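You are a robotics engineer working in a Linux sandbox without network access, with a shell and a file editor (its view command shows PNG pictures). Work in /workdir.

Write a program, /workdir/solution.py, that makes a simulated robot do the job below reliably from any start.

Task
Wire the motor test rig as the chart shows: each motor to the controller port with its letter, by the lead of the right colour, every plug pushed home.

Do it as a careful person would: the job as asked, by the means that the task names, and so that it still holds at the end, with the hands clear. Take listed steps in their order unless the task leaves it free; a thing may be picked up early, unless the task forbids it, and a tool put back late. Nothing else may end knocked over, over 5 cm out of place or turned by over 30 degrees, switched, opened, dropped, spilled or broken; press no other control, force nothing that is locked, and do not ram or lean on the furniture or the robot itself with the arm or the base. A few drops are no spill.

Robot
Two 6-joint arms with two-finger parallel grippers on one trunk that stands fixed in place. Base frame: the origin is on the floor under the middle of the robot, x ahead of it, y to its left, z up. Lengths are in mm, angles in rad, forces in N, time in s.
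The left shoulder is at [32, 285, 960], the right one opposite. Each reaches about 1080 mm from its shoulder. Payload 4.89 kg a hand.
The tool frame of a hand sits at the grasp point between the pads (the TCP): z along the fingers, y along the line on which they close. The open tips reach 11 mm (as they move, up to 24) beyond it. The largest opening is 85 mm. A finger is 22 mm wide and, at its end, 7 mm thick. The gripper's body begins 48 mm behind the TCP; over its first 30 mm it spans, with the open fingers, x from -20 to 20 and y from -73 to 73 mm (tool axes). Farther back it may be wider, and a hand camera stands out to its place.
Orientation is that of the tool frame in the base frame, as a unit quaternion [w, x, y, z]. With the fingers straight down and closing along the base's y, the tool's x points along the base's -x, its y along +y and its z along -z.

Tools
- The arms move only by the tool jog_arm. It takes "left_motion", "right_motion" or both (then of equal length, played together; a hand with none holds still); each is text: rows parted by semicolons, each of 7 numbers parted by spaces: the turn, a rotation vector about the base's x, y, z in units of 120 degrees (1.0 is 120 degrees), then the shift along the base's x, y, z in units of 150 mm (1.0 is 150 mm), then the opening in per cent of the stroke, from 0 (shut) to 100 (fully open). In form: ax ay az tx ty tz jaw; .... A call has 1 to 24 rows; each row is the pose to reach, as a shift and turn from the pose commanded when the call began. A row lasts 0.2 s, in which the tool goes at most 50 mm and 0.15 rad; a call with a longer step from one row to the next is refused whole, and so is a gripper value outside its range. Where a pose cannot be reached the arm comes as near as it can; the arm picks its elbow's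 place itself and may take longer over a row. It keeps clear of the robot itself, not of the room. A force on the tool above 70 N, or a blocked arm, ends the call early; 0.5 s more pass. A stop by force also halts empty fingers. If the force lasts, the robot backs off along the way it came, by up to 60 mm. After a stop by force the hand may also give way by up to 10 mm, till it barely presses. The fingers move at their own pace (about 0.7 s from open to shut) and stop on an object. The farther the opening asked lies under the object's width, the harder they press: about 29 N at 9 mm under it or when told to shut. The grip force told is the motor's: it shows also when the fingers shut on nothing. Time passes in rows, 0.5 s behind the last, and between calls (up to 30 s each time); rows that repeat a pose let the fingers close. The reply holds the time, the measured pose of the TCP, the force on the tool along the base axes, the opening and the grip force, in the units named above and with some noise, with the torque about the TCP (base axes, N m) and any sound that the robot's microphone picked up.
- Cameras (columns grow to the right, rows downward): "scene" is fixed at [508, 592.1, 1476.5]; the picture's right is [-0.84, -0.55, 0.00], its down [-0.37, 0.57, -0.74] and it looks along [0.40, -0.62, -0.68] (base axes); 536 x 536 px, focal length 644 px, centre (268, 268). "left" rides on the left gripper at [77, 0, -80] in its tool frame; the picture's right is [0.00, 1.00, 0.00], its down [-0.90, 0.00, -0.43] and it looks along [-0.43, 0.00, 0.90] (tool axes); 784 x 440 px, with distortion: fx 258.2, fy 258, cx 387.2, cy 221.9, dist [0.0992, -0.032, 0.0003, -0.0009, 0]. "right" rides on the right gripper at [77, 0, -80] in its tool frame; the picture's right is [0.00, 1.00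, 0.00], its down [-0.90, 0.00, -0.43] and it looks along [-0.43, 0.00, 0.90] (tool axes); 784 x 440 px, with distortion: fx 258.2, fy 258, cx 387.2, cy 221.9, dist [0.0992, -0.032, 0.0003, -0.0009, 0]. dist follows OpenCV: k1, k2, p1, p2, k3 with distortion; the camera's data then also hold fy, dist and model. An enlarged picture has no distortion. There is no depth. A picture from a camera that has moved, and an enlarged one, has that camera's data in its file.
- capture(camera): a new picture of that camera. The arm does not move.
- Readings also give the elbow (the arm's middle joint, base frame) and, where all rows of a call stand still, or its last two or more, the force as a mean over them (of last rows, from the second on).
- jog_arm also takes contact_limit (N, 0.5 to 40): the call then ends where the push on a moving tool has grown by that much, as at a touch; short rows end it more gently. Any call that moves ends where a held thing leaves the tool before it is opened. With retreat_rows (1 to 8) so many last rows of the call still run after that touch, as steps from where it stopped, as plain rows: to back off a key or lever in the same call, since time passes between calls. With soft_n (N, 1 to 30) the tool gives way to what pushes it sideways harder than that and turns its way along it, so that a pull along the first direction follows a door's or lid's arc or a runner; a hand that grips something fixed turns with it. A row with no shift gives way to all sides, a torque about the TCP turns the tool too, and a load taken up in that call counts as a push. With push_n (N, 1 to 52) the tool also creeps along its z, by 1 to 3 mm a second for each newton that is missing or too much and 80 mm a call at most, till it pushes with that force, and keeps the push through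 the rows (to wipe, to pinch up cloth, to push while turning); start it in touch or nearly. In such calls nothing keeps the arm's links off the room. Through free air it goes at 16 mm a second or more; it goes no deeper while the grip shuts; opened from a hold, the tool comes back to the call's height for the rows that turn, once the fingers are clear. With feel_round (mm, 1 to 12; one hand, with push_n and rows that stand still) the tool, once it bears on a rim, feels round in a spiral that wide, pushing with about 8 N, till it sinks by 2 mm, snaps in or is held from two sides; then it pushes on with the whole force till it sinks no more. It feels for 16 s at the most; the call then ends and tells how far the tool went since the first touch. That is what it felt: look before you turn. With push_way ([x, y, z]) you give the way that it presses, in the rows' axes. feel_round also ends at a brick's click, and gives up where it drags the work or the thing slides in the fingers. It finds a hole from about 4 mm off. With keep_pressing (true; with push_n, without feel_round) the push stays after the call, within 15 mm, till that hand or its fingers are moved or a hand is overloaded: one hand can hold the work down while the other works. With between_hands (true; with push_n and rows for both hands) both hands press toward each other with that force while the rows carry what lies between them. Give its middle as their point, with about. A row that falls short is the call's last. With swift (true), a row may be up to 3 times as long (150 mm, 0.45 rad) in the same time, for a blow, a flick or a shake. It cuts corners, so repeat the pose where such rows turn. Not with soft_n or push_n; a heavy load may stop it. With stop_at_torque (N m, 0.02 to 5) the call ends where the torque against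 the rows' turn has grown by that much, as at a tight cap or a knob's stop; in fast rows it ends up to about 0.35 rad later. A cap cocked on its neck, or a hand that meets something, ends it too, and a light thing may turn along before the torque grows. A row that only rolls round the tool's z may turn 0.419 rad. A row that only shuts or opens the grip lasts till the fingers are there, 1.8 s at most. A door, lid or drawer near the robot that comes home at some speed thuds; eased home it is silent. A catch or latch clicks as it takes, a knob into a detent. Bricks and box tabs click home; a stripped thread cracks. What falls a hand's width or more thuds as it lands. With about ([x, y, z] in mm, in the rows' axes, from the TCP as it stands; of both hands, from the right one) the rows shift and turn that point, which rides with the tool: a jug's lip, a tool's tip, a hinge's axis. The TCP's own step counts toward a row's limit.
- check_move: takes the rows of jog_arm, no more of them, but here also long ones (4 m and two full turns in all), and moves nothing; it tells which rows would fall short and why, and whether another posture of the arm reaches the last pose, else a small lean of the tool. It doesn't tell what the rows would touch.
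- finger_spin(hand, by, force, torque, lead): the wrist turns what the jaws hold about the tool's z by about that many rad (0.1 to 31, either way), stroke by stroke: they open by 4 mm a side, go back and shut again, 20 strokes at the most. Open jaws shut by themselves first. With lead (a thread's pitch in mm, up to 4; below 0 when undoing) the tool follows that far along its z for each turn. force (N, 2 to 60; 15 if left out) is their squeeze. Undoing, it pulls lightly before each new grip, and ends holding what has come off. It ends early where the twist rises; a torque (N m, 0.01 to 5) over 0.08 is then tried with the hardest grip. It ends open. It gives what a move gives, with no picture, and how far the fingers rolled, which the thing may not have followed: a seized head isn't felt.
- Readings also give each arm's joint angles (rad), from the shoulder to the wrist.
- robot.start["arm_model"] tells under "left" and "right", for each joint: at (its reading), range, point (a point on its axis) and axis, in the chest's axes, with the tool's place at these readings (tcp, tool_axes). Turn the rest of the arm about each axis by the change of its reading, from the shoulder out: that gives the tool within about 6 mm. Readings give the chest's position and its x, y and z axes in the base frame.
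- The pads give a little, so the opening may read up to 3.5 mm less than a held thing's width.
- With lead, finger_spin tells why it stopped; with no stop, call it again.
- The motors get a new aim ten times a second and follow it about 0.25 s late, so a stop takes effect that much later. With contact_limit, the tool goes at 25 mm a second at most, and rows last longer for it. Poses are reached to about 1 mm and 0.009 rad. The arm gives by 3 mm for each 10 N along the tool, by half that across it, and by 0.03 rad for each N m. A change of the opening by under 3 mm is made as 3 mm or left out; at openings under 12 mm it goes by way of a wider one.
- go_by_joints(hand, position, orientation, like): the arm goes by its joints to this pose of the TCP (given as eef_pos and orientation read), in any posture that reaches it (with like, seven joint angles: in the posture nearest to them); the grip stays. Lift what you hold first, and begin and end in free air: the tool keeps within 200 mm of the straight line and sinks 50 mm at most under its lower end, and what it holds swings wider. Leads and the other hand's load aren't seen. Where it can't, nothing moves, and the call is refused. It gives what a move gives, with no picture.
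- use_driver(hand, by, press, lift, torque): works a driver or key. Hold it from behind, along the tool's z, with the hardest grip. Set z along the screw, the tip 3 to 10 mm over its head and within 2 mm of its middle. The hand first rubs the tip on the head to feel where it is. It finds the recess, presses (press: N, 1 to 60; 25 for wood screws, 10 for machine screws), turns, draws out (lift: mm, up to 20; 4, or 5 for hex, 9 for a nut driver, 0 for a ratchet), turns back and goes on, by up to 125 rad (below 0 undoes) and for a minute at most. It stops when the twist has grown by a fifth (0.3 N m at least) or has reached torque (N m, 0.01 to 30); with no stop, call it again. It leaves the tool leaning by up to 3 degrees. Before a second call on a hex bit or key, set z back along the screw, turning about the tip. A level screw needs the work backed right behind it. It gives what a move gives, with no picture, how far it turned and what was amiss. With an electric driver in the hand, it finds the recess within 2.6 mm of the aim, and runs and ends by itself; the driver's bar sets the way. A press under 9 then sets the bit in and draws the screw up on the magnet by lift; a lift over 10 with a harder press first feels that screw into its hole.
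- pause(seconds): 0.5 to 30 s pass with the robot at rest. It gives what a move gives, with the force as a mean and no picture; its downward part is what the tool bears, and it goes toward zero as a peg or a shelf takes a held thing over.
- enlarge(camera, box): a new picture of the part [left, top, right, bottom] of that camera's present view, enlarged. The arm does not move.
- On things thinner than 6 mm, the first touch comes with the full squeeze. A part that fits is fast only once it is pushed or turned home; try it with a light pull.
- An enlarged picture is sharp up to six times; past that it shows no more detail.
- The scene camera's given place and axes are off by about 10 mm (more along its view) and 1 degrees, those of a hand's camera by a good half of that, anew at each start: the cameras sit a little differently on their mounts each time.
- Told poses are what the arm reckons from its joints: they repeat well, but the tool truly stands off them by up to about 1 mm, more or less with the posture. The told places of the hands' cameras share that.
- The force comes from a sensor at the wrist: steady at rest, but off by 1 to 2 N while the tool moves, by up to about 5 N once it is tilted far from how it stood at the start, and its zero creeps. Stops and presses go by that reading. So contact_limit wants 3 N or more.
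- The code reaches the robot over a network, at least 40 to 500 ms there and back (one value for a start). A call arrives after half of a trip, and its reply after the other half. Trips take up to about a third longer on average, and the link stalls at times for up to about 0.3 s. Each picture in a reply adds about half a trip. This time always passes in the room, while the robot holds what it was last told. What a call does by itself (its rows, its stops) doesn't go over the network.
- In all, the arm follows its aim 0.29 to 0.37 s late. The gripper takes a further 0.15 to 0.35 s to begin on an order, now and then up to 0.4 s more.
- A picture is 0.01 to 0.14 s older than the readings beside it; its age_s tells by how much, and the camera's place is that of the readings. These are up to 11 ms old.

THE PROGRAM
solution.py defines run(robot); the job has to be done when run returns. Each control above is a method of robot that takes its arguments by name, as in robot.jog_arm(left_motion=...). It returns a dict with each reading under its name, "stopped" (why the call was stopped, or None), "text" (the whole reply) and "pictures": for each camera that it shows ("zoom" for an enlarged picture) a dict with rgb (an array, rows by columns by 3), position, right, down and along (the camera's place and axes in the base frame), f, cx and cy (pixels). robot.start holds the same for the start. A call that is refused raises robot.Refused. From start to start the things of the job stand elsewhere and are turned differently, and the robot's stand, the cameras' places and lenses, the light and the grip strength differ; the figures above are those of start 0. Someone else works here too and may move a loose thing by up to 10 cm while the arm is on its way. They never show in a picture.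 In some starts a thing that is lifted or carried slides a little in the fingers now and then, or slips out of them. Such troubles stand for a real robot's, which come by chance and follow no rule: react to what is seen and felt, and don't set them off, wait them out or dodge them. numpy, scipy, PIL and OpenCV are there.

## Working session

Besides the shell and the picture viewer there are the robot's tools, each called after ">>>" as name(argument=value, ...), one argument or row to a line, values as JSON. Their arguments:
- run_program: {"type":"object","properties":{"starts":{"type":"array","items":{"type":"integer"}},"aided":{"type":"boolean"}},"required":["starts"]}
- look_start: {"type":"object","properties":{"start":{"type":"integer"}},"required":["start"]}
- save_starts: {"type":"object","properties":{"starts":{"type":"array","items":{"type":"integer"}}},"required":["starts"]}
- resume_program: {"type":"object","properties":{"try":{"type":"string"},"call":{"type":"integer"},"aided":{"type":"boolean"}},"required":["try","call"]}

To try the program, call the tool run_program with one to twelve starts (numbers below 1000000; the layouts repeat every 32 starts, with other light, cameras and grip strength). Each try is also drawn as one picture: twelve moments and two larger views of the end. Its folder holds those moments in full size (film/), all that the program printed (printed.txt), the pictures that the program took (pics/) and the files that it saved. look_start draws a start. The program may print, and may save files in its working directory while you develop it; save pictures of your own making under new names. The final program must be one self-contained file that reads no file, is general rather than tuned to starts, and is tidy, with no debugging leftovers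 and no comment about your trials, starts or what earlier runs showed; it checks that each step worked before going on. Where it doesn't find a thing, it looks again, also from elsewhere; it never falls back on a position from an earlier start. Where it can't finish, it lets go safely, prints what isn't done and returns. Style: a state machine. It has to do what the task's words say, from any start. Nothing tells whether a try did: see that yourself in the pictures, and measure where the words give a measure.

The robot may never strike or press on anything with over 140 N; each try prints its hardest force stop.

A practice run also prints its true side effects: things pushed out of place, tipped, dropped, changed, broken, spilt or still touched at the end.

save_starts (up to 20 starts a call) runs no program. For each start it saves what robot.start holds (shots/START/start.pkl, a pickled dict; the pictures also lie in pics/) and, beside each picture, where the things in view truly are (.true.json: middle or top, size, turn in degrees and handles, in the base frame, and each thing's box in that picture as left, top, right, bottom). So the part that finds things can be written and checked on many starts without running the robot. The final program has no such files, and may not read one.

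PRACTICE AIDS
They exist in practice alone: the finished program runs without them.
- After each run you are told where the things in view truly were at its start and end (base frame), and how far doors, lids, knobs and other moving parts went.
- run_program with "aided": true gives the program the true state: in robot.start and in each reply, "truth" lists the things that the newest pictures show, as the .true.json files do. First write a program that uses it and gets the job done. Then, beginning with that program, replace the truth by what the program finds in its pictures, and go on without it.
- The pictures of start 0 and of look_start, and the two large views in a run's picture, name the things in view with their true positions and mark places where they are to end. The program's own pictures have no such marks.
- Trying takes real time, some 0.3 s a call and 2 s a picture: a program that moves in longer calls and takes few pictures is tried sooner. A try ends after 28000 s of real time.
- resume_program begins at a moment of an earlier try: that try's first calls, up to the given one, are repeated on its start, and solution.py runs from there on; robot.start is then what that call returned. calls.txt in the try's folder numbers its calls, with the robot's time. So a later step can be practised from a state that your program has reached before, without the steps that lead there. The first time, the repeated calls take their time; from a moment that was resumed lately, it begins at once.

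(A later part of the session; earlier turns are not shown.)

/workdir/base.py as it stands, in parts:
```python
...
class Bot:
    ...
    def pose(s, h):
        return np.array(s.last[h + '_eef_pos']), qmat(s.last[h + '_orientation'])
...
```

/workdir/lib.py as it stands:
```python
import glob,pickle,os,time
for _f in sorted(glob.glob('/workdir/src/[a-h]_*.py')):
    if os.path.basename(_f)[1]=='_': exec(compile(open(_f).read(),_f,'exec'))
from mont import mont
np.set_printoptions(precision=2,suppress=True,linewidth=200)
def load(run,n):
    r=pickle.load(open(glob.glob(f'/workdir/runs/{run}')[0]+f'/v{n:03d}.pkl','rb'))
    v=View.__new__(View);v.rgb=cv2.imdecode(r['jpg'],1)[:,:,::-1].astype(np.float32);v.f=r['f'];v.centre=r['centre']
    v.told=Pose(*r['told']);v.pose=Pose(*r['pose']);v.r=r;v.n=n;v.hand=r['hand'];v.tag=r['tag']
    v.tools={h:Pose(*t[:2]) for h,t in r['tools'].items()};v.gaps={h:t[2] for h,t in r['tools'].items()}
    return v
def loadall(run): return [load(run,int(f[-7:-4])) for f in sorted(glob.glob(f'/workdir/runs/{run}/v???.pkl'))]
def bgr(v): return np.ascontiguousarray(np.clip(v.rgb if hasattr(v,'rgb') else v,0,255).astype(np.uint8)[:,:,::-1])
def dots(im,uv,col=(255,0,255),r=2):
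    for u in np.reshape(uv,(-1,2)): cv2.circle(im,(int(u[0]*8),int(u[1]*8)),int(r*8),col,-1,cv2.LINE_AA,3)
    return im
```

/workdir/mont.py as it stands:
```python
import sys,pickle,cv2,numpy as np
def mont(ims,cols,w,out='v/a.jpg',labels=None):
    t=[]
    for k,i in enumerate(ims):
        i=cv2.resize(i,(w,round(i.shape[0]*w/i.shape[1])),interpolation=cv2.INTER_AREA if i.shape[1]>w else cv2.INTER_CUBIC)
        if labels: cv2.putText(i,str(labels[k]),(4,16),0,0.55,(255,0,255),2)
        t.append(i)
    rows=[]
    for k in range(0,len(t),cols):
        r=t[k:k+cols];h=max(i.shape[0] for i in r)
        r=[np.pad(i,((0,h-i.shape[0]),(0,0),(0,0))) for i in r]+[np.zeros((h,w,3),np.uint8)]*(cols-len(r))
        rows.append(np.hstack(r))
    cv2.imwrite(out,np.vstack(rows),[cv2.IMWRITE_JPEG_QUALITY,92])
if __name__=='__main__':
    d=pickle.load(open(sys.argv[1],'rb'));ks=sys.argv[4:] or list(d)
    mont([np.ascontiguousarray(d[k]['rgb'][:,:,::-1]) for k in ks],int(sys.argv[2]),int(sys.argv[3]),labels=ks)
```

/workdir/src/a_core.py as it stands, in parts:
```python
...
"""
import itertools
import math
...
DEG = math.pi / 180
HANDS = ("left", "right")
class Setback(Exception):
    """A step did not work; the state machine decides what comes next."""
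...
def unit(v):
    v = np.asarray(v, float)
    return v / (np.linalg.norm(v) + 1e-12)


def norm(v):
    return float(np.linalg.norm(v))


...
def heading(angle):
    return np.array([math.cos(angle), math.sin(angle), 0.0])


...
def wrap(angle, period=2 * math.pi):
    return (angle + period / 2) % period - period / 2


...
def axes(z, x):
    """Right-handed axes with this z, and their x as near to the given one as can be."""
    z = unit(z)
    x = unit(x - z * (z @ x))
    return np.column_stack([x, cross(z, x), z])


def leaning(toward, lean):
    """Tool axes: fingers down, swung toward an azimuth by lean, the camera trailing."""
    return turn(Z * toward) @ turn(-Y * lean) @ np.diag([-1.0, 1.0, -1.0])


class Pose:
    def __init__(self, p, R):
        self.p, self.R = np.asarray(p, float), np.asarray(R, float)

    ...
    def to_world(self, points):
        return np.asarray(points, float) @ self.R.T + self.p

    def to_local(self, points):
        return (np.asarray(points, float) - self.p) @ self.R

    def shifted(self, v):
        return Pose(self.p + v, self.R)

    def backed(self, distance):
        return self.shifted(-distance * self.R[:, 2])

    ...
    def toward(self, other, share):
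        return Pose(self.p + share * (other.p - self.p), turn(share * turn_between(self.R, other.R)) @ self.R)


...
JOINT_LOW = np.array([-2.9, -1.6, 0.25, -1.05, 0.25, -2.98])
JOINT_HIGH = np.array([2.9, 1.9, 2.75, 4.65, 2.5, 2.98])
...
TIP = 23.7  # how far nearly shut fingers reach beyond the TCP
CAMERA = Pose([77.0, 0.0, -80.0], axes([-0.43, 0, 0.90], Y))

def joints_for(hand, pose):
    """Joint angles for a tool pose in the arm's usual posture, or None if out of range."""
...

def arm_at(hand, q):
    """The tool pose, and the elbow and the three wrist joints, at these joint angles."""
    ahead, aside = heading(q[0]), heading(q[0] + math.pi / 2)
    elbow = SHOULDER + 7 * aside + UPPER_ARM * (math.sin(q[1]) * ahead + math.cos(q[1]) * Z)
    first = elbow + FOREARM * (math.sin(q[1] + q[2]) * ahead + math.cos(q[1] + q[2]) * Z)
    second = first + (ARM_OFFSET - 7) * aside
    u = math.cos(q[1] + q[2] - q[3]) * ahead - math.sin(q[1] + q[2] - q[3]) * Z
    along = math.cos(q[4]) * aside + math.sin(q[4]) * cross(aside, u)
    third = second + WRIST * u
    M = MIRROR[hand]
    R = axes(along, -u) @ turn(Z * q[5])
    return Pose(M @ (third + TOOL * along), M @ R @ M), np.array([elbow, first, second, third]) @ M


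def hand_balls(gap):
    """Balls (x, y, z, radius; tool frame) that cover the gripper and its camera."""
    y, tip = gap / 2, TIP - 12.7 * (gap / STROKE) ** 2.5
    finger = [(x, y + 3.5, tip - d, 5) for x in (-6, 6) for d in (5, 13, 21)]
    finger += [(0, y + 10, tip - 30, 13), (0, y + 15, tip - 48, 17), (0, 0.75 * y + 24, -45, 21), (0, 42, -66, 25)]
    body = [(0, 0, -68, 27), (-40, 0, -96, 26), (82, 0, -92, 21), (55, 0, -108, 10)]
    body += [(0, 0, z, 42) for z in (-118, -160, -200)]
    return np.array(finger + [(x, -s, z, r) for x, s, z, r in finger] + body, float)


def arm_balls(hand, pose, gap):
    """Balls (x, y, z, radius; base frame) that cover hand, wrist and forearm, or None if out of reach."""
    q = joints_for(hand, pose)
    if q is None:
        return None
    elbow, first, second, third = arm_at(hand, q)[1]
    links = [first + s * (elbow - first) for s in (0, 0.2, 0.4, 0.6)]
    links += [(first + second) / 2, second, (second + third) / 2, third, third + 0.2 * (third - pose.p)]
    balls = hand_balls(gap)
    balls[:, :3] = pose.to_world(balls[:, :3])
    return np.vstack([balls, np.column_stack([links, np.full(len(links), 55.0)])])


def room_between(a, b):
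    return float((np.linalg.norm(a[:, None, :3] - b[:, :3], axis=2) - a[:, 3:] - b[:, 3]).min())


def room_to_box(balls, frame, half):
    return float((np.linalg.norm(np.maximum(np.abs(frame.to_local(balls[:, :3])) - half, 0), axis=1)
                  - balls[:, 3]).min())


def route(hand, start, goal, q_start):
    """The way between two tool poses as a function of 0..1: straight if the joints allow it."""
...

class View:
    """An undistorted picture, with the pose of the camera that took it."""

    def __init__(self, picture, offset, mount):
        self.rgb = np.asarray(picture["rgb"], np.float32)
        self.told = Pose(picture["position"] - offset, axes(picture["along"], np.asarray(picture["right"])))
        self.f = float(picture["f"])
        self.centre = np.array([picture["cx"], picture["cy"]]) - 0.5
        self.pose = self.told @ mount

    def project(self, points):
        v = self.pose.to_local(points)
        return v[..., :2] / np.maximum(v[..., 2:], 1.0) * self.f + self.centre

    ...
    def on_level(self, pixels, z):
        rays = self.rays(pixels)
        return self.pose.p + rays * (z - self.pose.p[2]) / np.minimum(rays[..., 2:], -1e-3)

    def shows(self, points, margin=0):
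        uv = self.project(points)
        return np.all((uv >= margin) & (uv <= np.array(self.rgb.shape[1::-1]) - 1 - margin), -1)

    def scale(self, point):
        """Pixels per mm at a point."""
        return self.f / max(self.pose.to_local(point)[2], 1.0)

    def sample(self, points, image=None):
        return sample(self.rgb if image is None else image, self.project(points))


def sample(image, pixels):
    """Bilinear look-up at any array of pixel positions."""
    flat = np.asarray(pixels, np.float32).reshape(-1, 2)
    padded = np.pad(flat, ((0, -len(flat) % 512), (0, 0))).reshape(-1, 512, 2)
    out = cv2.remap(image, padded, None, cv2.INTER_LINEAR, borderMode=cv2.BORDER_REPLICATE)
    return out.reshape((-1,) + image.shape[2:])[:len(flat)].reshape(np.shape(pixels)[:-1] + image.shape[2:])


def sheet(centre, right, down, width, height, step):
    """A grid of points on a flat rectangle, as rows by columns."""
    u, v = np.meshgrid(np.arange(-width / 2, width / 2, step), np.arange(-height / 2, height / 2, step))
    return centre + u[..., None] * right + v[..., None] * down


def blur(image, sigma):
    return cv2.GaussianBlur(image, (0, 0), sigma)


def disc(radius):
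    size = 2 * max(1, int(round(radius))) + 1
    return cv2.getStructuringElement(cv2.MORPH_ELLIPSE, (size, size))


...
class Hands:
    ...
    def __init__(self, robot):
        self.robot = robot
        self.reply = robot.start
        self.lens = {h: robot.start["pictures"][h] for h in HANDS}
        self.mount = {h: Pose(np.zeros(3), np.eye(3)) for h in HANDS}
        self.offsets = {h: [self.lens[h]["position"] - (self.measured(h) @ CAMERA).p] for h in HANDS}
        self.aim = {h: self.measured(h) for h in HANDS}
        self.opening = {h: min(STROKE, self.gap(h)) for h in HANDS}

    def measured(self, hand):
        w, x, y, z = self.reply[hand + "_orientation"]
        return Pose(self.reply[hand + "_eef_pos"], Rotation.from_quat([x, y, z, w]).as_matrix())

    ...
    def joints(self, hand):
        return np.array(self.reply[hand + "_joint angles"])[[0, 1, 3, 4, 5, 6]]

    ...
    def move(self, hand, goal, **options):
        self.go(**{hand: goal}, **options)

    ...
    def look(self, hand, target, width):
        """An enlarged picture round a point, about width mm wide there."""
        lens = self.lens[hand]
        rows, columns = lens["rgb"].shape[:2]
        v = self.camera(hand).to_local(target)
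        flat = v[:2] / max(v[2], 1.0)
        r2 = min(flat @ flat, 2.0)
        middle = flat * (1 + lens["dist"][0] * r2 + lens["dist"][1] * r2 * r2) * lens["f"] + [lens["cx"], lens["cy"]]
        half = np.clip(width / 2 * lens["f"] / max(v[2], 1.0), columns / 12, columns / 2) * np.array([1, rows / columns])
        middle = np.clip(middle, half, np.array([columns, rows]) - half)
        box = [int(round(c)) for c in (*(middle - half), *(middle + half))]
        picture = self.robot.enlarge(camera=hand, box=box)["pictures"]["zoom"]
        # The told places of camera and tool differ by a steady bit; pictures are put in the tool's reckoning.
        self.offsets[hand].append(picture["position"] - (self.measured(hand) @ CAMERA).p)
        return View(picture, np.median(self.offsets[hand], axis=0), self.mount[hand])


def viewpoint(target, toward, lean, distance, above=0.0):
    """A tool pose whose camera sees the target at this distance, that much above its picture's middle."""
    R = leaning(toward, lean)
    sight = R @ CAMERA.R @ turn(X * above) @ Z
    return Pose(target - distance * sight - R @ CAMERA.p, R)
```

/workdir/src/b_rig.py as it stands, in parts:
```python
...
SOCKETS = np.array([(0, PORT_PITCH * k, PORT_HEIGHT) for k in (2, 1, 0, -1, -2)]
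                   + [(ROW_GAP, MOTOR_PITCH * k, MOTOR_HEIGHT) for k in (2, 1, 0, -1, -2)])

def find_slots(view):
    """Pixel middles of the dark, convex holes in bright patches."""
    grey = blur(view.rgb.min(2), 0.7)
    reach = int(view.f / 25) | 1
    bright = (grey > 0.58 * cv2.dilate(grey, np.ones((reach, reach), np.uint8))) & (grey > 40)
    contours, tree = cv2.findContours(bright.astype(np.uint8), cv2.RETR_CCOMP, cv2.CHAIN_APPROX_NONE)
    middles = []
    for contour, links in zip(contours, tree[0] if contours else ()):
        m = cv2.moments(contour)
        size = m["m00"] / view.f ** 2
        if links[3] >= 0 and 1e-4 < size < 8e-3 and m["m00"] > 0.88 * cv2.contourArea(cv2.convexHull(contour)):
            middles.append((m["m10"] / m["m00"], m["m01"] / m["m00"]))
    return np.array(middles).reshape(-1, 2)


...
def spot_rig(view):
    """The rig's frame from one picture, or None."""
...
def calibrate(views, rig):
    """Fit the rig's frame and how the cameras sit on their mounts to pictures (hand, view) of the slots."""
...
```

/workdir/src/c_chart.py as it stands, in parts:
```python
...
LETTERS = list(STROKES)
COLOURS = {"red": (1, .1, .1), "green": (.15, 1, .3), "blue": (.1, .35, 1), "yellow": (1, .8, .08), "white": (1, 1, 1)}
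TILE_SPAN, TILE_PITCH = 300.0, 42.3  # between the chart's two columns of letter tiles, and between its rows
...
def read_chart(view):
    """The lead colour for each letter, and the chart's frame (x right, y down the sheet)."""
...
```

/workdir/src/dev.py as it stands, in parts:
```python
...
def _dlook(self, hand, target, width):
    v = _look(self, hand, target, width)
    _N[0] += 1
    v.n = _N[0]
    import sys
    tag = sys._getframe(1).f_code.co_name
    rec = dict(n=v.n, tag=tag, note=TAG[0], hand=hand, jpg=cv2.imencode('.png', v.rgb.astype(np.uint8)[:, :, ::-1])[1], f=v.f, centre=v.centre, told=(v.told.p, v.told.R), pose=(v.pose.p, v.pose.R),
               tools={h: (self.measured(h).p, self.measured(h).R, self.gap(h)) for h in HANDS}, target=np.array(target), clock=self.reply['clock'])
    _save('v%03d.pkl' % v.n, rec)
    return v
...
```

```bash
cd /workdir && python3 - <<'EOF'
s=open('src/c_chart.py').read()
s=s.replace('''COLOURS = {"red": (1, .1, .1), "green": (.15, 1, .3), "blue": (.1, .35, 1), "yellow": (1, .8, .08), "white": (1, 1, 1)}''',
'''COLOURS = {"red": (.8, .11, .12), "green": (.19, .57, .24), "blue": (.12, .29, .78), "yellow": (.97, .82, .17),
           "white": (1, 1, 1)}''')
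open('src/c_chart.py','w').write(s)
s=open('src/a_core.py').read()
s=s.replace('''    def __init__(self, picture, offset, mount):
        self.rgb = np.asarray(picture["rgb"], np.float32)''','''    def __init__(self, picture, offset, mount, white):
        self.rgb = (picture["rgb"] * (WHITE / white)).astype(np.float32)''')
s=s.replace('''class View:
    """An undistorted picture, with the pose of the camera that took it."""''','''WHITE = 200.0  # pictures are balanced so that lit white plastic reads this


class View:
    """An undistorted picture, with the pose of the camera that took it."""''')
s=s.replace('''        self.offsets = {h:''','''        self.white = {h: np.full(3, WHITE) for h in HANDS}
        self.offsets = {h:''')
s=s.replace("axis=0), self.mount[hand])","axis=0), self.mount[hand], self.white[hand])")
open('src/a_core.py','w').write(s)
s=open('src/b_rig.py').read()
s+='''

def socket_white(views, rig):
    """The colour in which these pictures show the white sockets."""
    rims = rig.to_world(SOCKETS[:, None] + [[0, 6, 0], [0, -6, 0]]).reshape(-1, 3)
    return np.median(np.vstack([view.sample(rims[view.shows(rims)]) for view in views]), axis=0)
'''
open('src/b_rig.py','w').write(s)
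s=open('src/dev.py').read()
s=s.replace("v.rgb.astype(np.uint8)[:, :, ::-1]","np.clip(v.rgb * self.white[hand] / WHITE + .5, 0, 255).astype(np.uint8)[:, :, ::-1]").replace("f=v.f,","white=self.white[hand], f=v.f,")
open('src/dev.py','w').write(s)
s=open('lib.py').read()
s=s.replace("v.f=r['f']","v.rgb=(v.rgb*(WHITE/r.get('white',WHITE))).astype(np.float32);v.f=r['f']")
open('lib.py','w').write(s)
EOF
cat > src/d_leads.py <<'EOF'


# ---------------------------------------------------------------- leads on the bench

def hue_gap(rgb, colour):
    """Angle between each pixel's colour and a lead's."""
    length = np.linalg.norm(rgb, axis=-1) + 1e-3
    return np.arccos(np.clip(rgb @ unit(COLOURS[colour]).astype(np.float32) / length, -1, 1))


def lead_map(rgb, colour, scale):
    """How much each pixel looks like a slim thing of this colour (0..1), at scale pixels per mm."""
    rgb = blur(rgb, max(0.6, 0.4 * scale))

    def standing_out(level):
        shrink = min(1.0, 1.0 / scale)
        small = cv2.resize(level, None, fx=shrink, fy=shrink, interpolation=cv2.INTER_AREA)
        ground = cv2.morphologyEx(small, cv2.MORPH_OPEN, disc(13 * scale * shrink))
        return level - cv2.resize(ground, level.shape[::-1])

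    if colour == "white":
        lift = np.clip(standing_out(np.log(rgb.min(2) + 10)) / 0.5, 0, 1)
        return lift * np.clip(rgb.min(2) / (0.15 * WHITE) - 2, 0, 1) / (1 + (hue_gap(rgb, colour) / (7 * DEG)) ** 4)
    lit = np.clip(rgb.max(2) / (0.1 * WHITE) - 0.6, 0, 1)
    return np.clip(standing_out(lit / (1 + (hue_gap(rgb, colour) / (11 * DEG)) ** 4)), 0, 1)
EOF
cat > t2.py <<'EOF'
exec(open('lib.py').read())
def survey(st):
    A=loadall(f'008_start{st}');V=[A[0]]+A[2:8]
    rig,m=calibrate([(v.hand,v) for v in V],spot_rig(V[0]))
    W={h:socket_white([v for v in V if v.hand==h],rig) for h in HANDS}
    for v in A: v.pose=v.told@m[v.hand]; v.rgb=(v.rgb*(WHITE/W[v.hand])).astype(np.float32)
    return A,rig,read_chart(A[1])[1]
if __name__=='__main__':
  ims=[]
  for st in (2,13,20):
    A,rig,ch=survey(st)
    for v in A[8:10]:
        g=sheet(rig.p+[50,-370,2],-Y,-X,600,480,1)
        o=v.sample(g)*v.shows(g)[...,None]
        out=np.zeros_like(o)
        for c in COLOURS: out+=lead_map(o,c,1)[...,None]*np.array(COLOURS[c])*255/max(COLOURS[c])
        ims.append(bgr(out))
  mont(ims,3,600)
EOF
python3 t2.py
```

```text
(no output)
```

View /workdir/v/a.jpg

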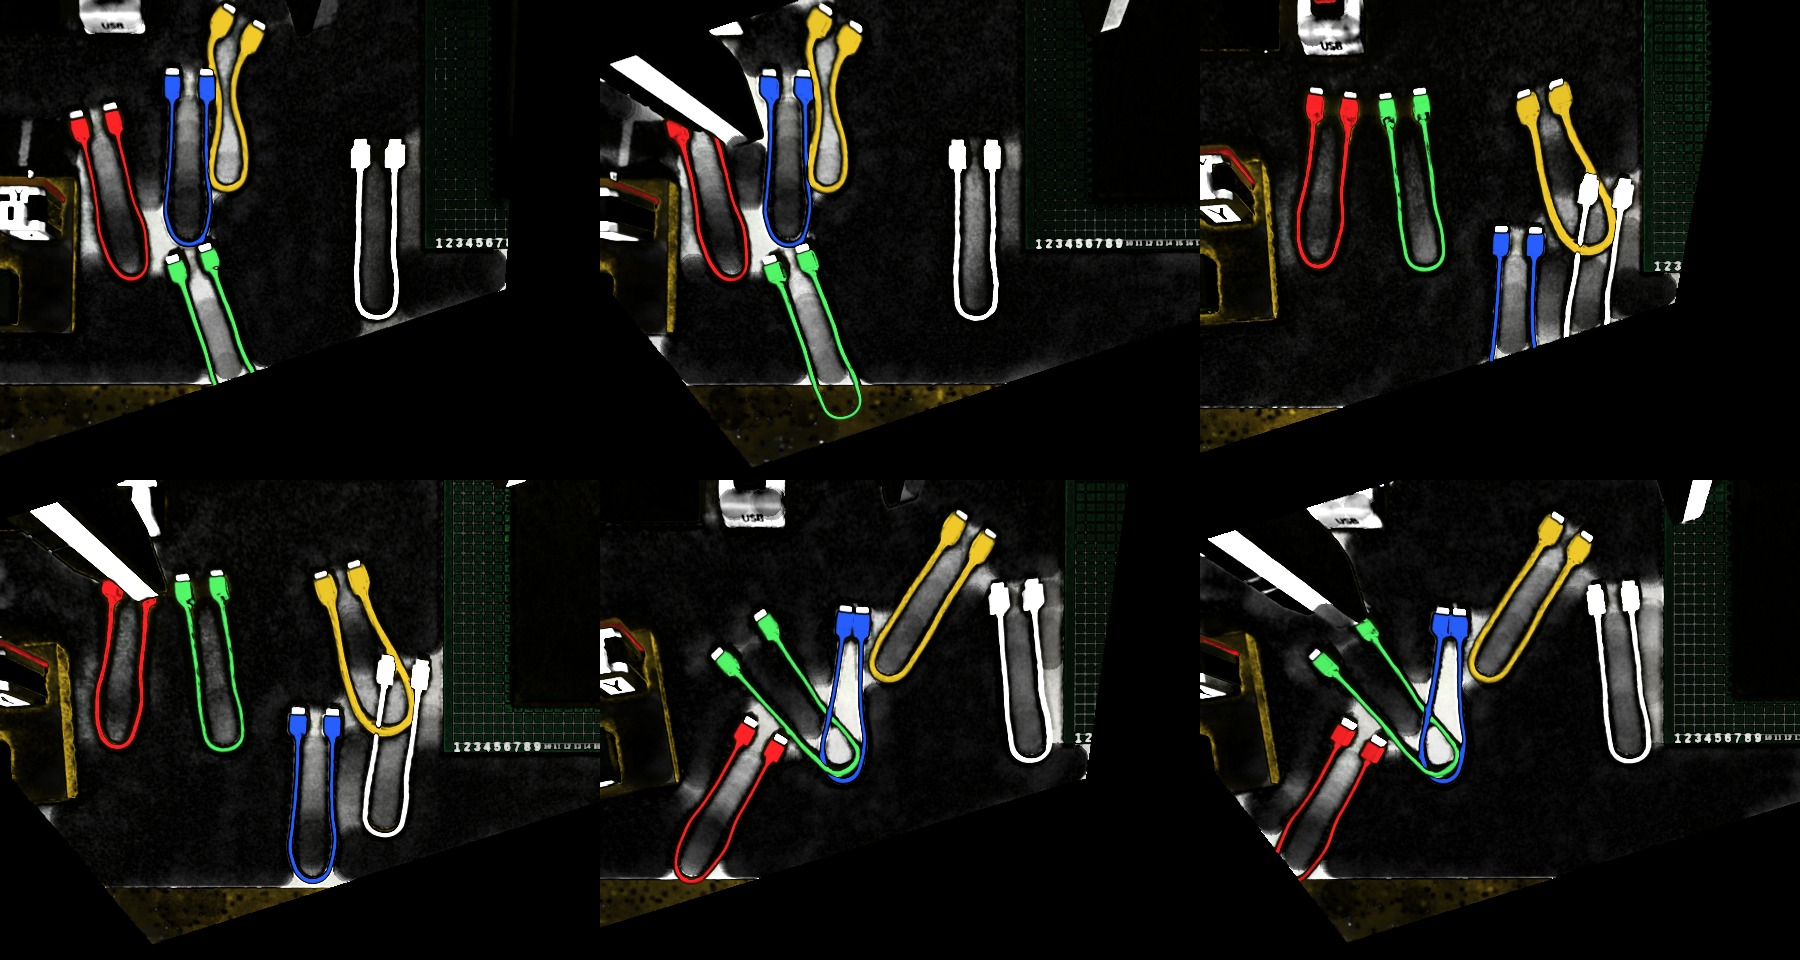

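```bash
cd /workdir && python3 - <<'EOF'
s=open('src/a_core.py').read()
old=s[s.index("    def shows(self"):s.index("    def scale(self")]
new='''    def hide(self, balls):
        """Rule out the parts of the picture that these balls cover."""
        for *centre, radius in balls:
            v = self.pose.to_local(centre)
            if v[2] > radius + 5:
                rim = centre + 1.1 * radius * RING @ axes(centre - self.pose.p, self.pose.R[:, 0]).T
                cv2.fillConvexPoly(self.clear, np.clip(self.project(rim), -9999, 9999).astype(np.int32), 0)

    def shows(self, points):
        uv = self.project(points)
        return np.all((uv >= 1) & (uv <= np.array(self.clear.shape[::-1]) - 2), -1) & (sample(self.clear, uv) > 0.5)

'''
s=s.replace(old,new)
s=s.replace('''        self.pose = self.told @ mount

''','''        self.pose = self.told @ mount
        self.clear = np.ones(self.rgb.shape[:2], np.float32)

''')
s=s.replace('''WHITE = 200.0 ''','''RING = np.array([heading(a) for a in np.arange(12) * math.pi / 6])
WHITE = 200.0 ''')
s=s.replace('''        return View(picture, np.median(self.offsets[hand], axis=0), self.mount[hand], self.white[hand])''',
'''        view = View(picture, np.median(self.offsets[hand], axis=0), self.mount[hand], self.white[hand])
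        view.hide(placed(self.measured(hand), hand_balls(self.gap(hand))[:FINGER_BALLS]))
        return view''')
s=s.replace('''    balls = hand_balls(gap)
    balls[:, :3] = pose.to_world(balls[:, :3])
    return np.vstack([balls, np.column_stack''','''    return np.vstack([placed(pose, hand_balls(gap)), np.column_stack''')
s=s.replace('''def arm_balls(''','''def placed(pose, balls):
    return np.column_stack([pose.to_world(balls[:, :3]), balls[:, 3]])


def arm_balls(''')
s=s.replace('''CAMERA = Pose(''','''FINGER_BALLS = 20  # so many of hand_balls() belong to the fingers
CAMERA = Pose(''')
open('src/a_core.py','w').write(s)
s=open('lib.py').read()
s=s.replace("    return v\ndef loadall","    v.clear=np.ones(v.rgb.shape[:2],np.float32);v.hide(placed(v.tools[v.hand],hand_balls(v.gaps[v.hand])[:FINGER_BALLS]))\n    return v\ndef loadall")
open('lib.py','w').write(s)
EOF
cat > src/d_leads.py <<'EOF'


# ---------------------------------------------------------------- leads on the bench

def hue_gap(rgb, colour):
    """Angle between each pixel's colour and a given one."""
    length = np.linalg.norm(rgb, axis=-1) + 1e-3
    return np.arccos(np.clip(rgb @ unit(colour).astype(np.float32) / length, -1, 1))


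def ground(level, scale):
    """The median of a 0..1 image over some 50 mm round each pixel."""
    shrink = min(1.0, 0.5 / scale)
    small = cv2.resize(np.clip(level, 0, 1) * 255, None, fx=shrink, fy=shrink, interpolation=cv2.INTER_AREA)
    small = cv2.medianBlur(small.astype(np.uint8), max(3, int(50 * scale * shrink) | 1))
    return cv2.resize(small.astype(np.float32) / 255, level.shape[::-1])


def lead_map(rgb, colour, scale):
    """How much each pixel looks like a slim thing of this colour (0..1), at scale pixels per mm."""
    rgb = blur(rgb, max(0.6, 0.4 * scale))
    gap = hue_gap(rgb, COLOURS[colour])
    if colour == "white":
        level = rgb.min(2) / (1.3 * WHITE)
        lift = np.log((level + 0.03) / np.maximum(ground(level, scale) + 0.03, 0.25))
        return np.clip(lift / 0.5, 0, 1) / (1 + (gap / (8 * DEG)) ** 4)
    level = np.clip(rgb.max(2) / (0.1 * WHITE) - 0.6, 0, 1) / (1 + (gap / (11 * DEG)) ** 4)
    return np.clip(level - ground(level, scale), 0, 1)


def spread(seeds, mask, limit=170):
    """Distance in pixels from the seeds, measured inside the mask."""
    distance = np.where(seeds, 0, limit).astype(np.float32)
    reached = seeds.astype(np.uint8)
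    for step in range(1, limit):
        grown = cv2.dilate(reached, disc(1) if step % 3 else None) & mask
        distance[(grown > 0) & (reached == 0)] = step
        reached |= grown
    return distance


class BenchMap:
    """The bench from straight above, one pixel a mm, made from one picture."""

    def __init__(self, view, centre, rig):
        self.points = sheet(np.r_[centre[:2], rig.p[2] + 2], -Y, -X, 720, 520, 1.0)
        rgb, self.seen = view.sample(self.points), view.shows(self.points)
        outline = self.cells(view.on_level(view.project(rig.to_world(RIG_CORNERS)), rig.p[2]))
        off_rig = cv2.fillConvexPoly(np.ones(self.seen.shape, np.uint8), cv2.convexHull(outline.astype(np.int32)), 0)
        self.seen &= off_rig > 0
        if self.seen.sum() < 2000:
            raise Setback("the picture does not show the bench")
        bench = np.median(rgb[self.seen & (hue_gap(rgb, COLOURS["white"]) < 12 * DEG) | ~self.seen.any()], axis=0)
        rgb[~self.seen] = bench
        self.maps = {c: lead_map(rgb, c, 1.0) for c in COLOURS}
        self.masks = {c: (m > 0.5).astype(np.uint8) for c, m in self.maps.items()}
        soft = blur(rgb, 2.0)
        floor = (soft[..., 0] > 1.3 * soft[..., 1]).astype(np.uint8)
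        self.off_bench = cv2.medianBlur(floor, 31)
        self.clutter = np.maximum.reduce([cv2.dilate(m, disc(1)) for m in self.masks.values()]).astype(np.float32)

    def cells(self, points):
        """Column and row of points on the bench."""
        return (self.points[0, 0, :2] - np.asarray(points)[..., :2])[..., ::-1]

    def lead(self, colour):
        """The lead of a colour, or None if nothing in view looks like it."""
        own = cv2.morphologyEx(self.masks[colour], cv2.MORPH_CLOSE, disc(1))
        others = np.maximum.reduce([m for c, m in self.masks.items() if c != colour])
        joined = own | cv2.dilate(others, disc(2)) & cv2.morphologyEx(cv2.dilate(own, disc(2)), cv2.MORPH_CLOSE, disc(9))
        thickness = cv2.distanceTransform(own, cv2.DIST_L2, 5)
        plugs = cv2.morphologyEx(own, cv2.MORPH_OPEN, disc(5))
        level = blur(self.maps[colour], 1.5)
        gy, gx = np.gradient(level)
        xx, yy, xy = blur(gx * gx, 4), blur(gy * gy, 4), blur(gx * gy, 4)
        across = 0.5 * np.arctan2(2 * xy, xx - yy)
        straight = np.hypot(xx - yy, 2 * xy) / (xx + yy + 1e-6)
        cell = np.stack(np.meshgrid(np.arange(own.shape[1]), np.arange(own.shape[0])), -1)
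        step = np.stack([np.cos(across), np.sin(across)], -1)
        cord = ((level >= sample(level, cell + step)) & (level >= sample(level, cell - step)) & (straight > 0.5)
                & (thickness > 0.9) & (cv2.dilate(plugs, disc(3)) == 0))
        labels, count = ndimage.label(joined, np.ones((3, 3)))
        length, bulk = (np.bincount(labels[m > 0], minlength=count + 1) for m in (cord, plugs))
        score = np.minimum(length, 280) - 0.3 * np.abs(bulk - 600) - 1000 * (bulk < 120)
        score[0] = -np.inf
        best = score.argmax()
        if score[best] < -30 or length[best] < 70:
            return None
        whole = (labels == best).astype(np.uint8)
        rows, columns = np.nonzero(whole)
        cut = np.s_[rows.min():rows.max() + 1, columns.min():columns.max() + 1]
        from_plug = np.zeros(own.shape)
        from_plug[cut] = spread(plugs[cut] & whole[cut], whole[cut])
        pieces = ndimage.label(own & whole, np.ones((3, 3)))[0]
        near = sum(cv2.dilate((pieces == n + 1).astype(np.uint8), disc(8)).astype(int)
                   for n in np.flatnonzero(np.bincount(pieces.ravel())[1:] > 25))
        under = {c for c, m in self.masks.items() if c != colour and np.sum(m & whole & (near > 1)) > 10}
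        cord &= whole > 0
        return Lead(self.points[cord], wrap(-across[cord], math.pi), straight[cord], from_plug[cord],
                    self.points[(plugs & whole) > 0].mean(0), under, score[best])
EOF
python3 - <<'EOF'
s=open('/workdir/src/d_leads.py').read()
s=s.replace('''class BenchMap:''','''# Points along a cord, its azimuth, straightness and distance from a plug there; the leads that lie across it.
Lead = collections.namedtuple("Lead", "spots courses straight from_plug ends under score")


class BenchMap:''')
s=s.replace(" | ~self.seen.any()]","]")
open('/workdir/src/d_leads.py','w').write(s)
s=open('/workdir/src/a_core.py').read()
s=s.replace("import itertools","import collections\nimport itertools")
open('/workdir/src/a_core.py','w').write(s)
s=open('/workdir/src/b_rig.py').read()
s=s.replace('''

def find_slots''','''RIG_CORNERS = np.array([(x, y, z) for x, z in ((-41, 0), (-41, 12), (35, 70), (112, 70), (112, 0)) for y in (-147, 147)])


def find_slots''',1)
open('/workdir/src/b_rig.py','w').write(s)
EOF
cat > t3.py <<'EOF'
exec(open('t2.py').read().split("if __name__")[0])
ims=[]
for st in (2,13,20):
    A,rig,ch=survey(st)
    for v in A[8:10]:
        t=time.time();B=BenchMap(v,v.r['target'],rig)
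        im=bgr(v.sample(B.points)*(0.3+0.5*B.seen[...,None]));im[B.off_bench>0]//=2
        for c in COLOURS:
            L=B.lead(c)
            if L is None: print(st,c,None);continue
            print(st,c,len(L.spots),round(L.score),L.under,L.from_plug.max(),end=' | ')
            for p,a,f in list(zip(L.spots,L.courses,L.from_plug))[::9]:
                u=B.cells(np.array([p-4*heading(a),p+4*heading(a)])).astype(int)
                cv2.line(im,tuple(u[0]),tuple(u[1]),(255,int(f*2)%256,255),1)
        print(time.time()-t)
        ims.append(im)
mont(ims,3,620)
EOF
python3 t3.py
```

```text
2 red 312 271 set() 152.0 | 2 green 109 17 set() 100.0 | 2 blue 308 267 set() 152.0 | 2 yellow 320 180 set() 150.0 | 2 white 319 176 set() 157.0 | 0.6726467609405518
2 red 317 192 set() 170.0 | 2 green 336 272 set() 154.0 | 2 blue 237 168 set() 170.0 | 2 yellow 319 164 set() 151.0 | 2 white 319 219 set() 157.0 | 0.6048567295074463
13 red 317 215 set() 150.0 | 13 green 333 244 set() 165.0 | 13 blue 102 15 set() 103.0 | 13 yellow 305 144 set() 147.0 | 13 white 235 141 {'yellow'} 130.0 | 0.6346547603607178
13 red 318 196 set() 170.0 | 13 green 337 276 set() 160.0 | 13 blue 313 270 set() 152.0 | 13 yellow 328 170 set() 148.0 | 13 white 314 213 {'yellow'} 157.0 | 0.5263340473175049
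20 red 349 266 set() 156.0 | 20 green 360 253 {'blue'} 163.0 | 20 blue 299 245 set() 151.0 | 20 yellow 346 157 set() 158.0 | 20 white 322 171 set() 156.0 | 0.548703670501709
20 red 154 53 set() 139.0 | 20 green 356 274 {'blue'} 165.0 | 20 blue 300 249 set() 151.0 | 20 yellow 346 181 set() 157.0 | 20 white 316 211 set() 157.0 | 0.49732518196105957
```

View /workdir/v/a.jpg

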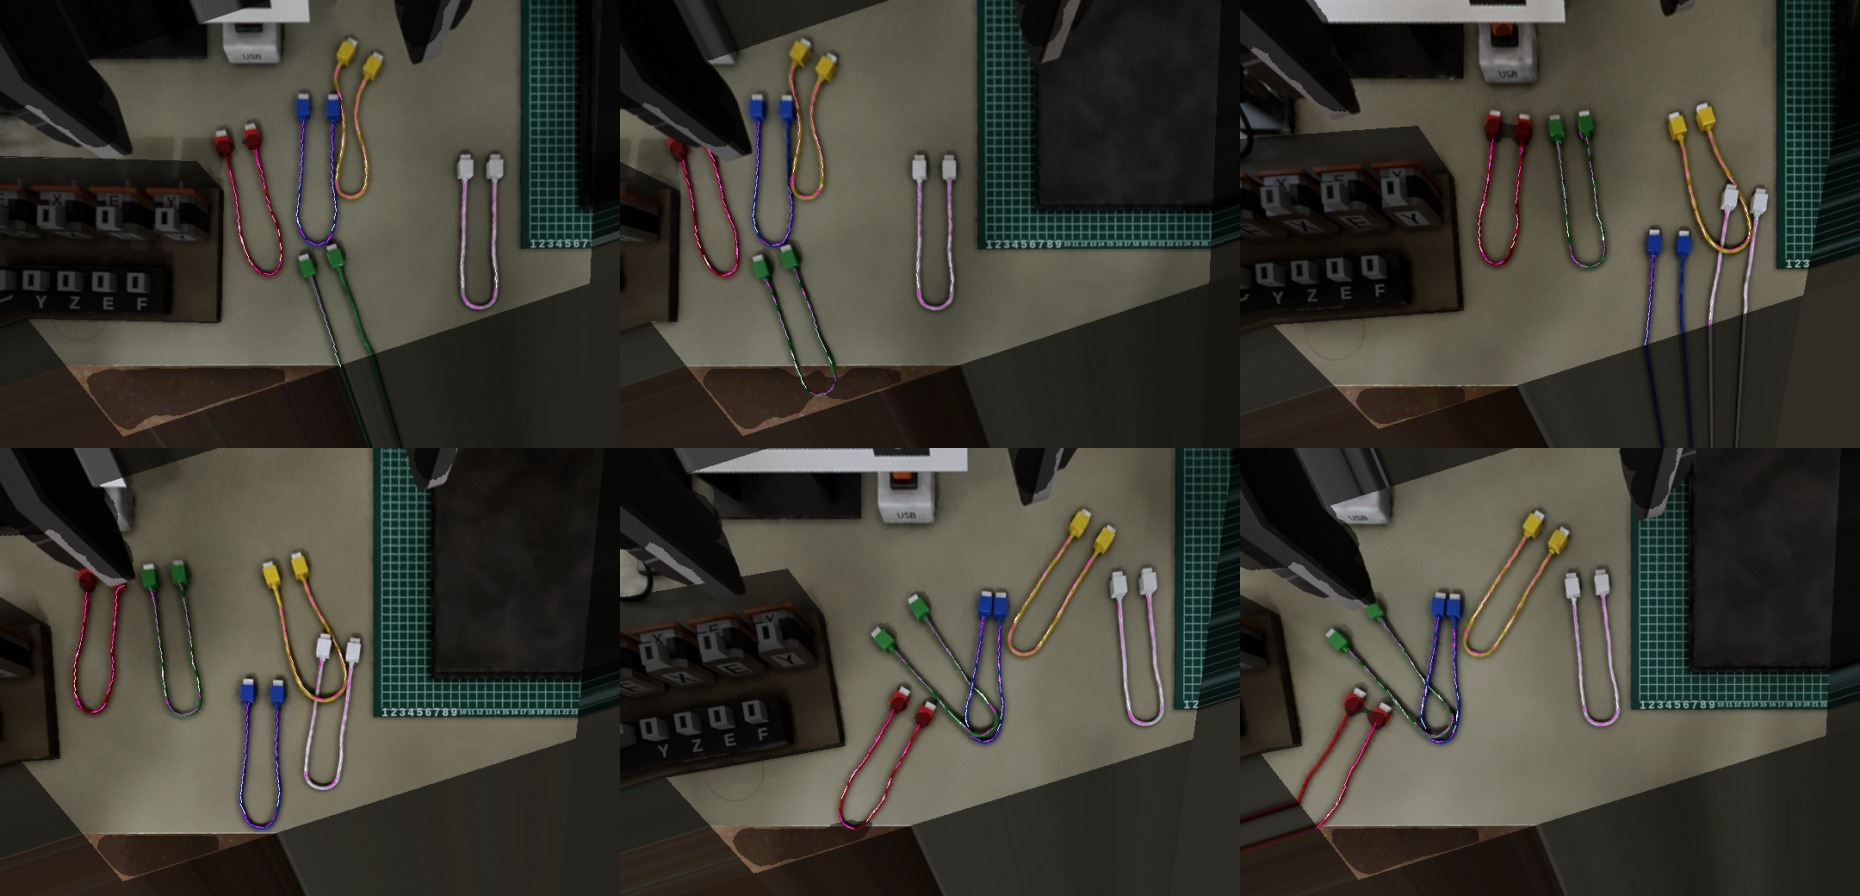

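```bash
cd /workdir && python3 - <<'EOF'
s=open('src/d_leads.py').read()
s=s.replace('''        soft = blur(rgb, 2.0)
        floor = (soft[..., 0] > 1.3 * soft[..., 1]).astype(np.uint8)
        self.off_bench = cv2.medianBlur(floor, 31)
''','''        floor = (blur(rgb, 2.0) @ [1.0, -1.25, 0] > 0) & self.seen
        beyond = floor.sum(1) > np.maximum(0.55 * self.seen.sum(1), 40)
        self.edge = self.points[beyond, 0, 0].max(initial=0.0)
''')
s=s.replace('''        return Lead(self.points[cord], wrap(-across[cord], math.pi), straight[cord], from_plug[cord],
                    self.points[(plugs & whole) > 0].mean(0), under, score[best])
''','''        spots, distance = self.points[cord], from_plug[cord]
        courses = -across[cord]
        apart = spots[None] - spots[:, None]
        ahead = apart[..., 0] * np.cos(courses)[:, None] + apart[..., 1] * np.sin(courses)[:, None]
        rising = np.sum(ahead * (distance - distance[:, None]) * (np.linalg.norm(apart, axis=2) < 8), axis=1) > 0
        return Lead(spots, wrap(courses + math.pi * rising), straight[cord], distance, under, score[best])

    def crowding(self, spot, course):
        """How much of the fingers' way round a spot on a cord is taken by leads or not seen (0..1)."""
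        across = heading(course + math.pi / 2)
        cells = self.cells([sheet(spot + side * 11.5 * across, across, heading(course), 12, 28, 2.0) for side in (-1, 1)])
        return float(np.mean(sample(self.clutter, cells)))
''')
s=s.replace('''# Points along a cord, its azimuth, straightness and distance from a plug there; the leads that lie across it.
Lead = collections.namedtuple("Lead", "spots courses straight from_plug ends under score")''','''# Points along a cord; there, its azimuth toward the nearer plug, its straightness and its length to that plug;
# the leads that lie across it; how much it looks like a whole lead.
Lead = collections.namedtuple("Lead", "spots courses straight from_plug under score")''')
s=s.replace("is taken by leads or not seen","is taken by leads")
open('src/d_leads.py','w').write(s)
s=open('src/a_core.py').read()
s=s.replace("rim = centre + 1.1 * radius * RING","rim = centre + (radius + 2.5) * RING")
s=s.replace('''def arm_at(''','''def ease(hand, pose):
    """How far the joints stay from their limits at a tool pose; below zero if it is out of reach."""
    q = joints_for(hand, pose)
    return -1.0 if q is None else float(min((q - JOINT_LOW).min(), (JOINT_HIGH - q).min()))


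def arm_at(''')
open('src/a_core.py','w').write(s)
EOF
cat > src/e_room.py <<'EOF'


# ---------------------------------------------------------------- keeping clear

class Room:
    """What the arms must keep clear of: the bench, the rig, the chart and each other."""

    def __init__(self, hands, rig):
        self.hands, self.rig, self.chart = hands, rig, None

    def boxes(self):
        rig = self.rig
        out = [(rig @ Pose(middle, np.eye(3)), half) for middle, half in RIG_BOXES]
        out.append((Pose([rig.p[0] + 360, 0, rig.p[2] - 25], np.eye(3)), (500, 1500, 25)))
        if self.chart is None:
            out.append((Pose(rig.p + [350, -80, 170], np.eye(3)), (150, 260, 170)))
        else:
            out.append((self.chart @ Pose([0, -37, 0], np.eye(3)), (212, 152, 5)))
            out.append((Pose(np.r_[self.chart.p[:2] + [60, 0], rig.p[2] + 40], np.eye(3)), (110, 212, 40)))
        return out

    def clearance(self, hand, pose, gap=None, other=None, first=0):
        """Least distance of an arm (from its first ball on) to the room and to the other arm's balls."""
        balls = arm_balls(hand, pose, self.hands.opening[hand] if gap is None else gap)
        if balls is None:
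            return -100.0
        room = min(room_to_box(balls[first:], frame, half) for frame, half in self.boxes())
        return room if other is None else min(room, room_between(balls, other))

    def other_arm(self, hand):
        other = HANDS[hand == "left"]
        return arm_balls(other, self.hands.aim[other], self.hands.opening[other], self.hands.joints(other))

    def way_clearance(self, hand, stops, extra):
        other, least = np.vstack([self.other_arm(hand), extra]), np.inf
        q = self.hands.joints(hand)
        for start, goal in zip(stops, stops[1:]):
            if joints_for(hand, goal) is None:
                return -100.0
            way = route(hand, start, goal, q)
            q = joints_for(hand, goal)
            least = min([least] + [self.clearance(hand, way(s), other=other) for s in np.linspace(0, 1, 11)[1:]])
        return least

    def travel(self, hand, goal, avoid=np.zeros((0, 4)), **options):
        """Move one hand to a goal, by a detour if the straight way comes too near to something."""
        start = self.hands.aim[hand]
        other = np.vstack([self.other_arm(hand), avoid])
        wanted = min(25.0, self.clearance(hand, goal, other=other) - 3,
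                     max(self.clearance(hand, start, other=other) - 3, 2.0))
        middle = start.toward(goal, 0.5)
        outward = Y if hand == "left" else -Y
        detours = [[], [goal.backed(70)], [start.backed(70)], [start.backed(70), goal.backed(70)]]
        detours += [[middle.shifted(v)] for v in (100 * Z, -120 * X, 100 * Z - 120 * X, 150 * outward - 80 * X)]
        detours += [[start.shifted(v), goal.shifted(v)] for v in (100 * Z - 60 * X, -150 * X)]
        detours += [[start.backed(70), self.home(hand), goal.backed(70)], [self.home(hand)]]
        best, most = None, 0.0
        for detour in detours:
            clear = self.way_clearance(hand, [start] + detour + [goal], avoid)
            if clear > most:
                best, most = detour, clear
            if best is not None and most >= wanted:
                break
        if best is None:
            raise Setback(f"the {hand} arm has no free way")
        for stop in best:
            self.hands.move(hand, stop, speed=options.get("speed", 220.0))
        self.hands.move(hand, goal, **options)

    def home(self, hand):
        if hand == "left":
            return Pose([self.rig.p[0] - 200, 400, self.rig.p[2] + 290], leaning(0, 20 * DEG))
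        return Pose([self.rig.p[0] - 200, -300, self.rig.p[2] + 290], leaning(0.2, 20 * DEG))

    def look_from(self, hand, target, toward, lean, distance, width, above=12 * DEG, avoid=np.zeros((0, 4))):
        """A picture of a target from the free viewpoint that is most like the one asked for."""
        other = np.vstack([self.other_arm(hand), avoid])
        changes = itertools.product((0, 8, -8, 16, -16, 24, 34), (0, 12, -12, 25, -25, 40, -40), (0, 30, 70, 130))
        for tilt, swing, back in sorted(changes, key=lambda c: abs(c[0]) + abs(c[1]) + 0.3 * c[2]):
            pose = viewpoint(target, toward + swing * DEG, lean + tilt * DEG, distance + back, above)
            if ease(hand, pose) > 0.06 and self.clearance(hand, pose, other=other) > 25:
                self.travel(hand, pose, avoid, rest=2)
                return self.hands.look(hand, target, width)
        raise Setback(f"the {hand} camera has no free viewpoint")
EOF
python3 - <<'EOF'
s=open('/workdir/src/a_core.py').read()
s=s.replace('''def arm_balls(hand, pose, gap):
    """Balls (x, y, z, radius; base frame) that cover hand, wrist and forearm, or None if out of reach."""
    q = joints_for(hand, pose)
''','''def arm_balls(hand, pose, gap, q=None):
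    """Balls (x, y, z, radius; base frame) that cover hand, wrist and forearm, or None if out of reach."""
    q = joints_for(hand, pose) if q is None else q
''')
s=s.replace("def hand_balls(gap):","@functools.lru_cache(maxsize=64)\ndef hand_balls(gap):").replace("import itertools","import functools\nimport itertools")
open('/workdir/src/a_core.py','w').write(s)
s=open('/workdir/src/b_rig.py').read()
s=s.replace('''

def find_slots''','''# Middles and half sizes of the board, the controller, its ports and the motors.
RIG_BOXES = [((35, 0, 5), (76, 146, 5)), ((-10, 0, 18), (25, 100, 18)), ((0, 0, 22), (10, 82, 22)),
             ((72, 0, 31), (26, 138, 31)), ((60, 0, 34), (10, 124, 34))]


def find_slots''',1)
open('/workdir/src/b_rig.py','w').write(s)
EOF
cat > t4.py <<'EOF'
exec(open('t2.py').read().split("if __name__")[0])
A,rig,ch=survey(13)
ims=[]
for v in A[2:6]:
    im=bgr(v)
    for m,h in RIG_BOXES:
        C=np.array(list(itertools.product((-1,1),repeat=3)))
        U=v.project(rig.to_world(np.array(m)+C*h))
        for i,j in itertools.combinations(range(8),2):
            if np.abs(C[i]-C[j]).sum()==2: cv2.line(im,tuple(U[i].astype(int)),tuple(U[j].astype(int)),(255,0,255),1)
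    ims.append(im)
mont(ims,2,784)
EOF
python3 t4.py
```

```text
(no output)
```

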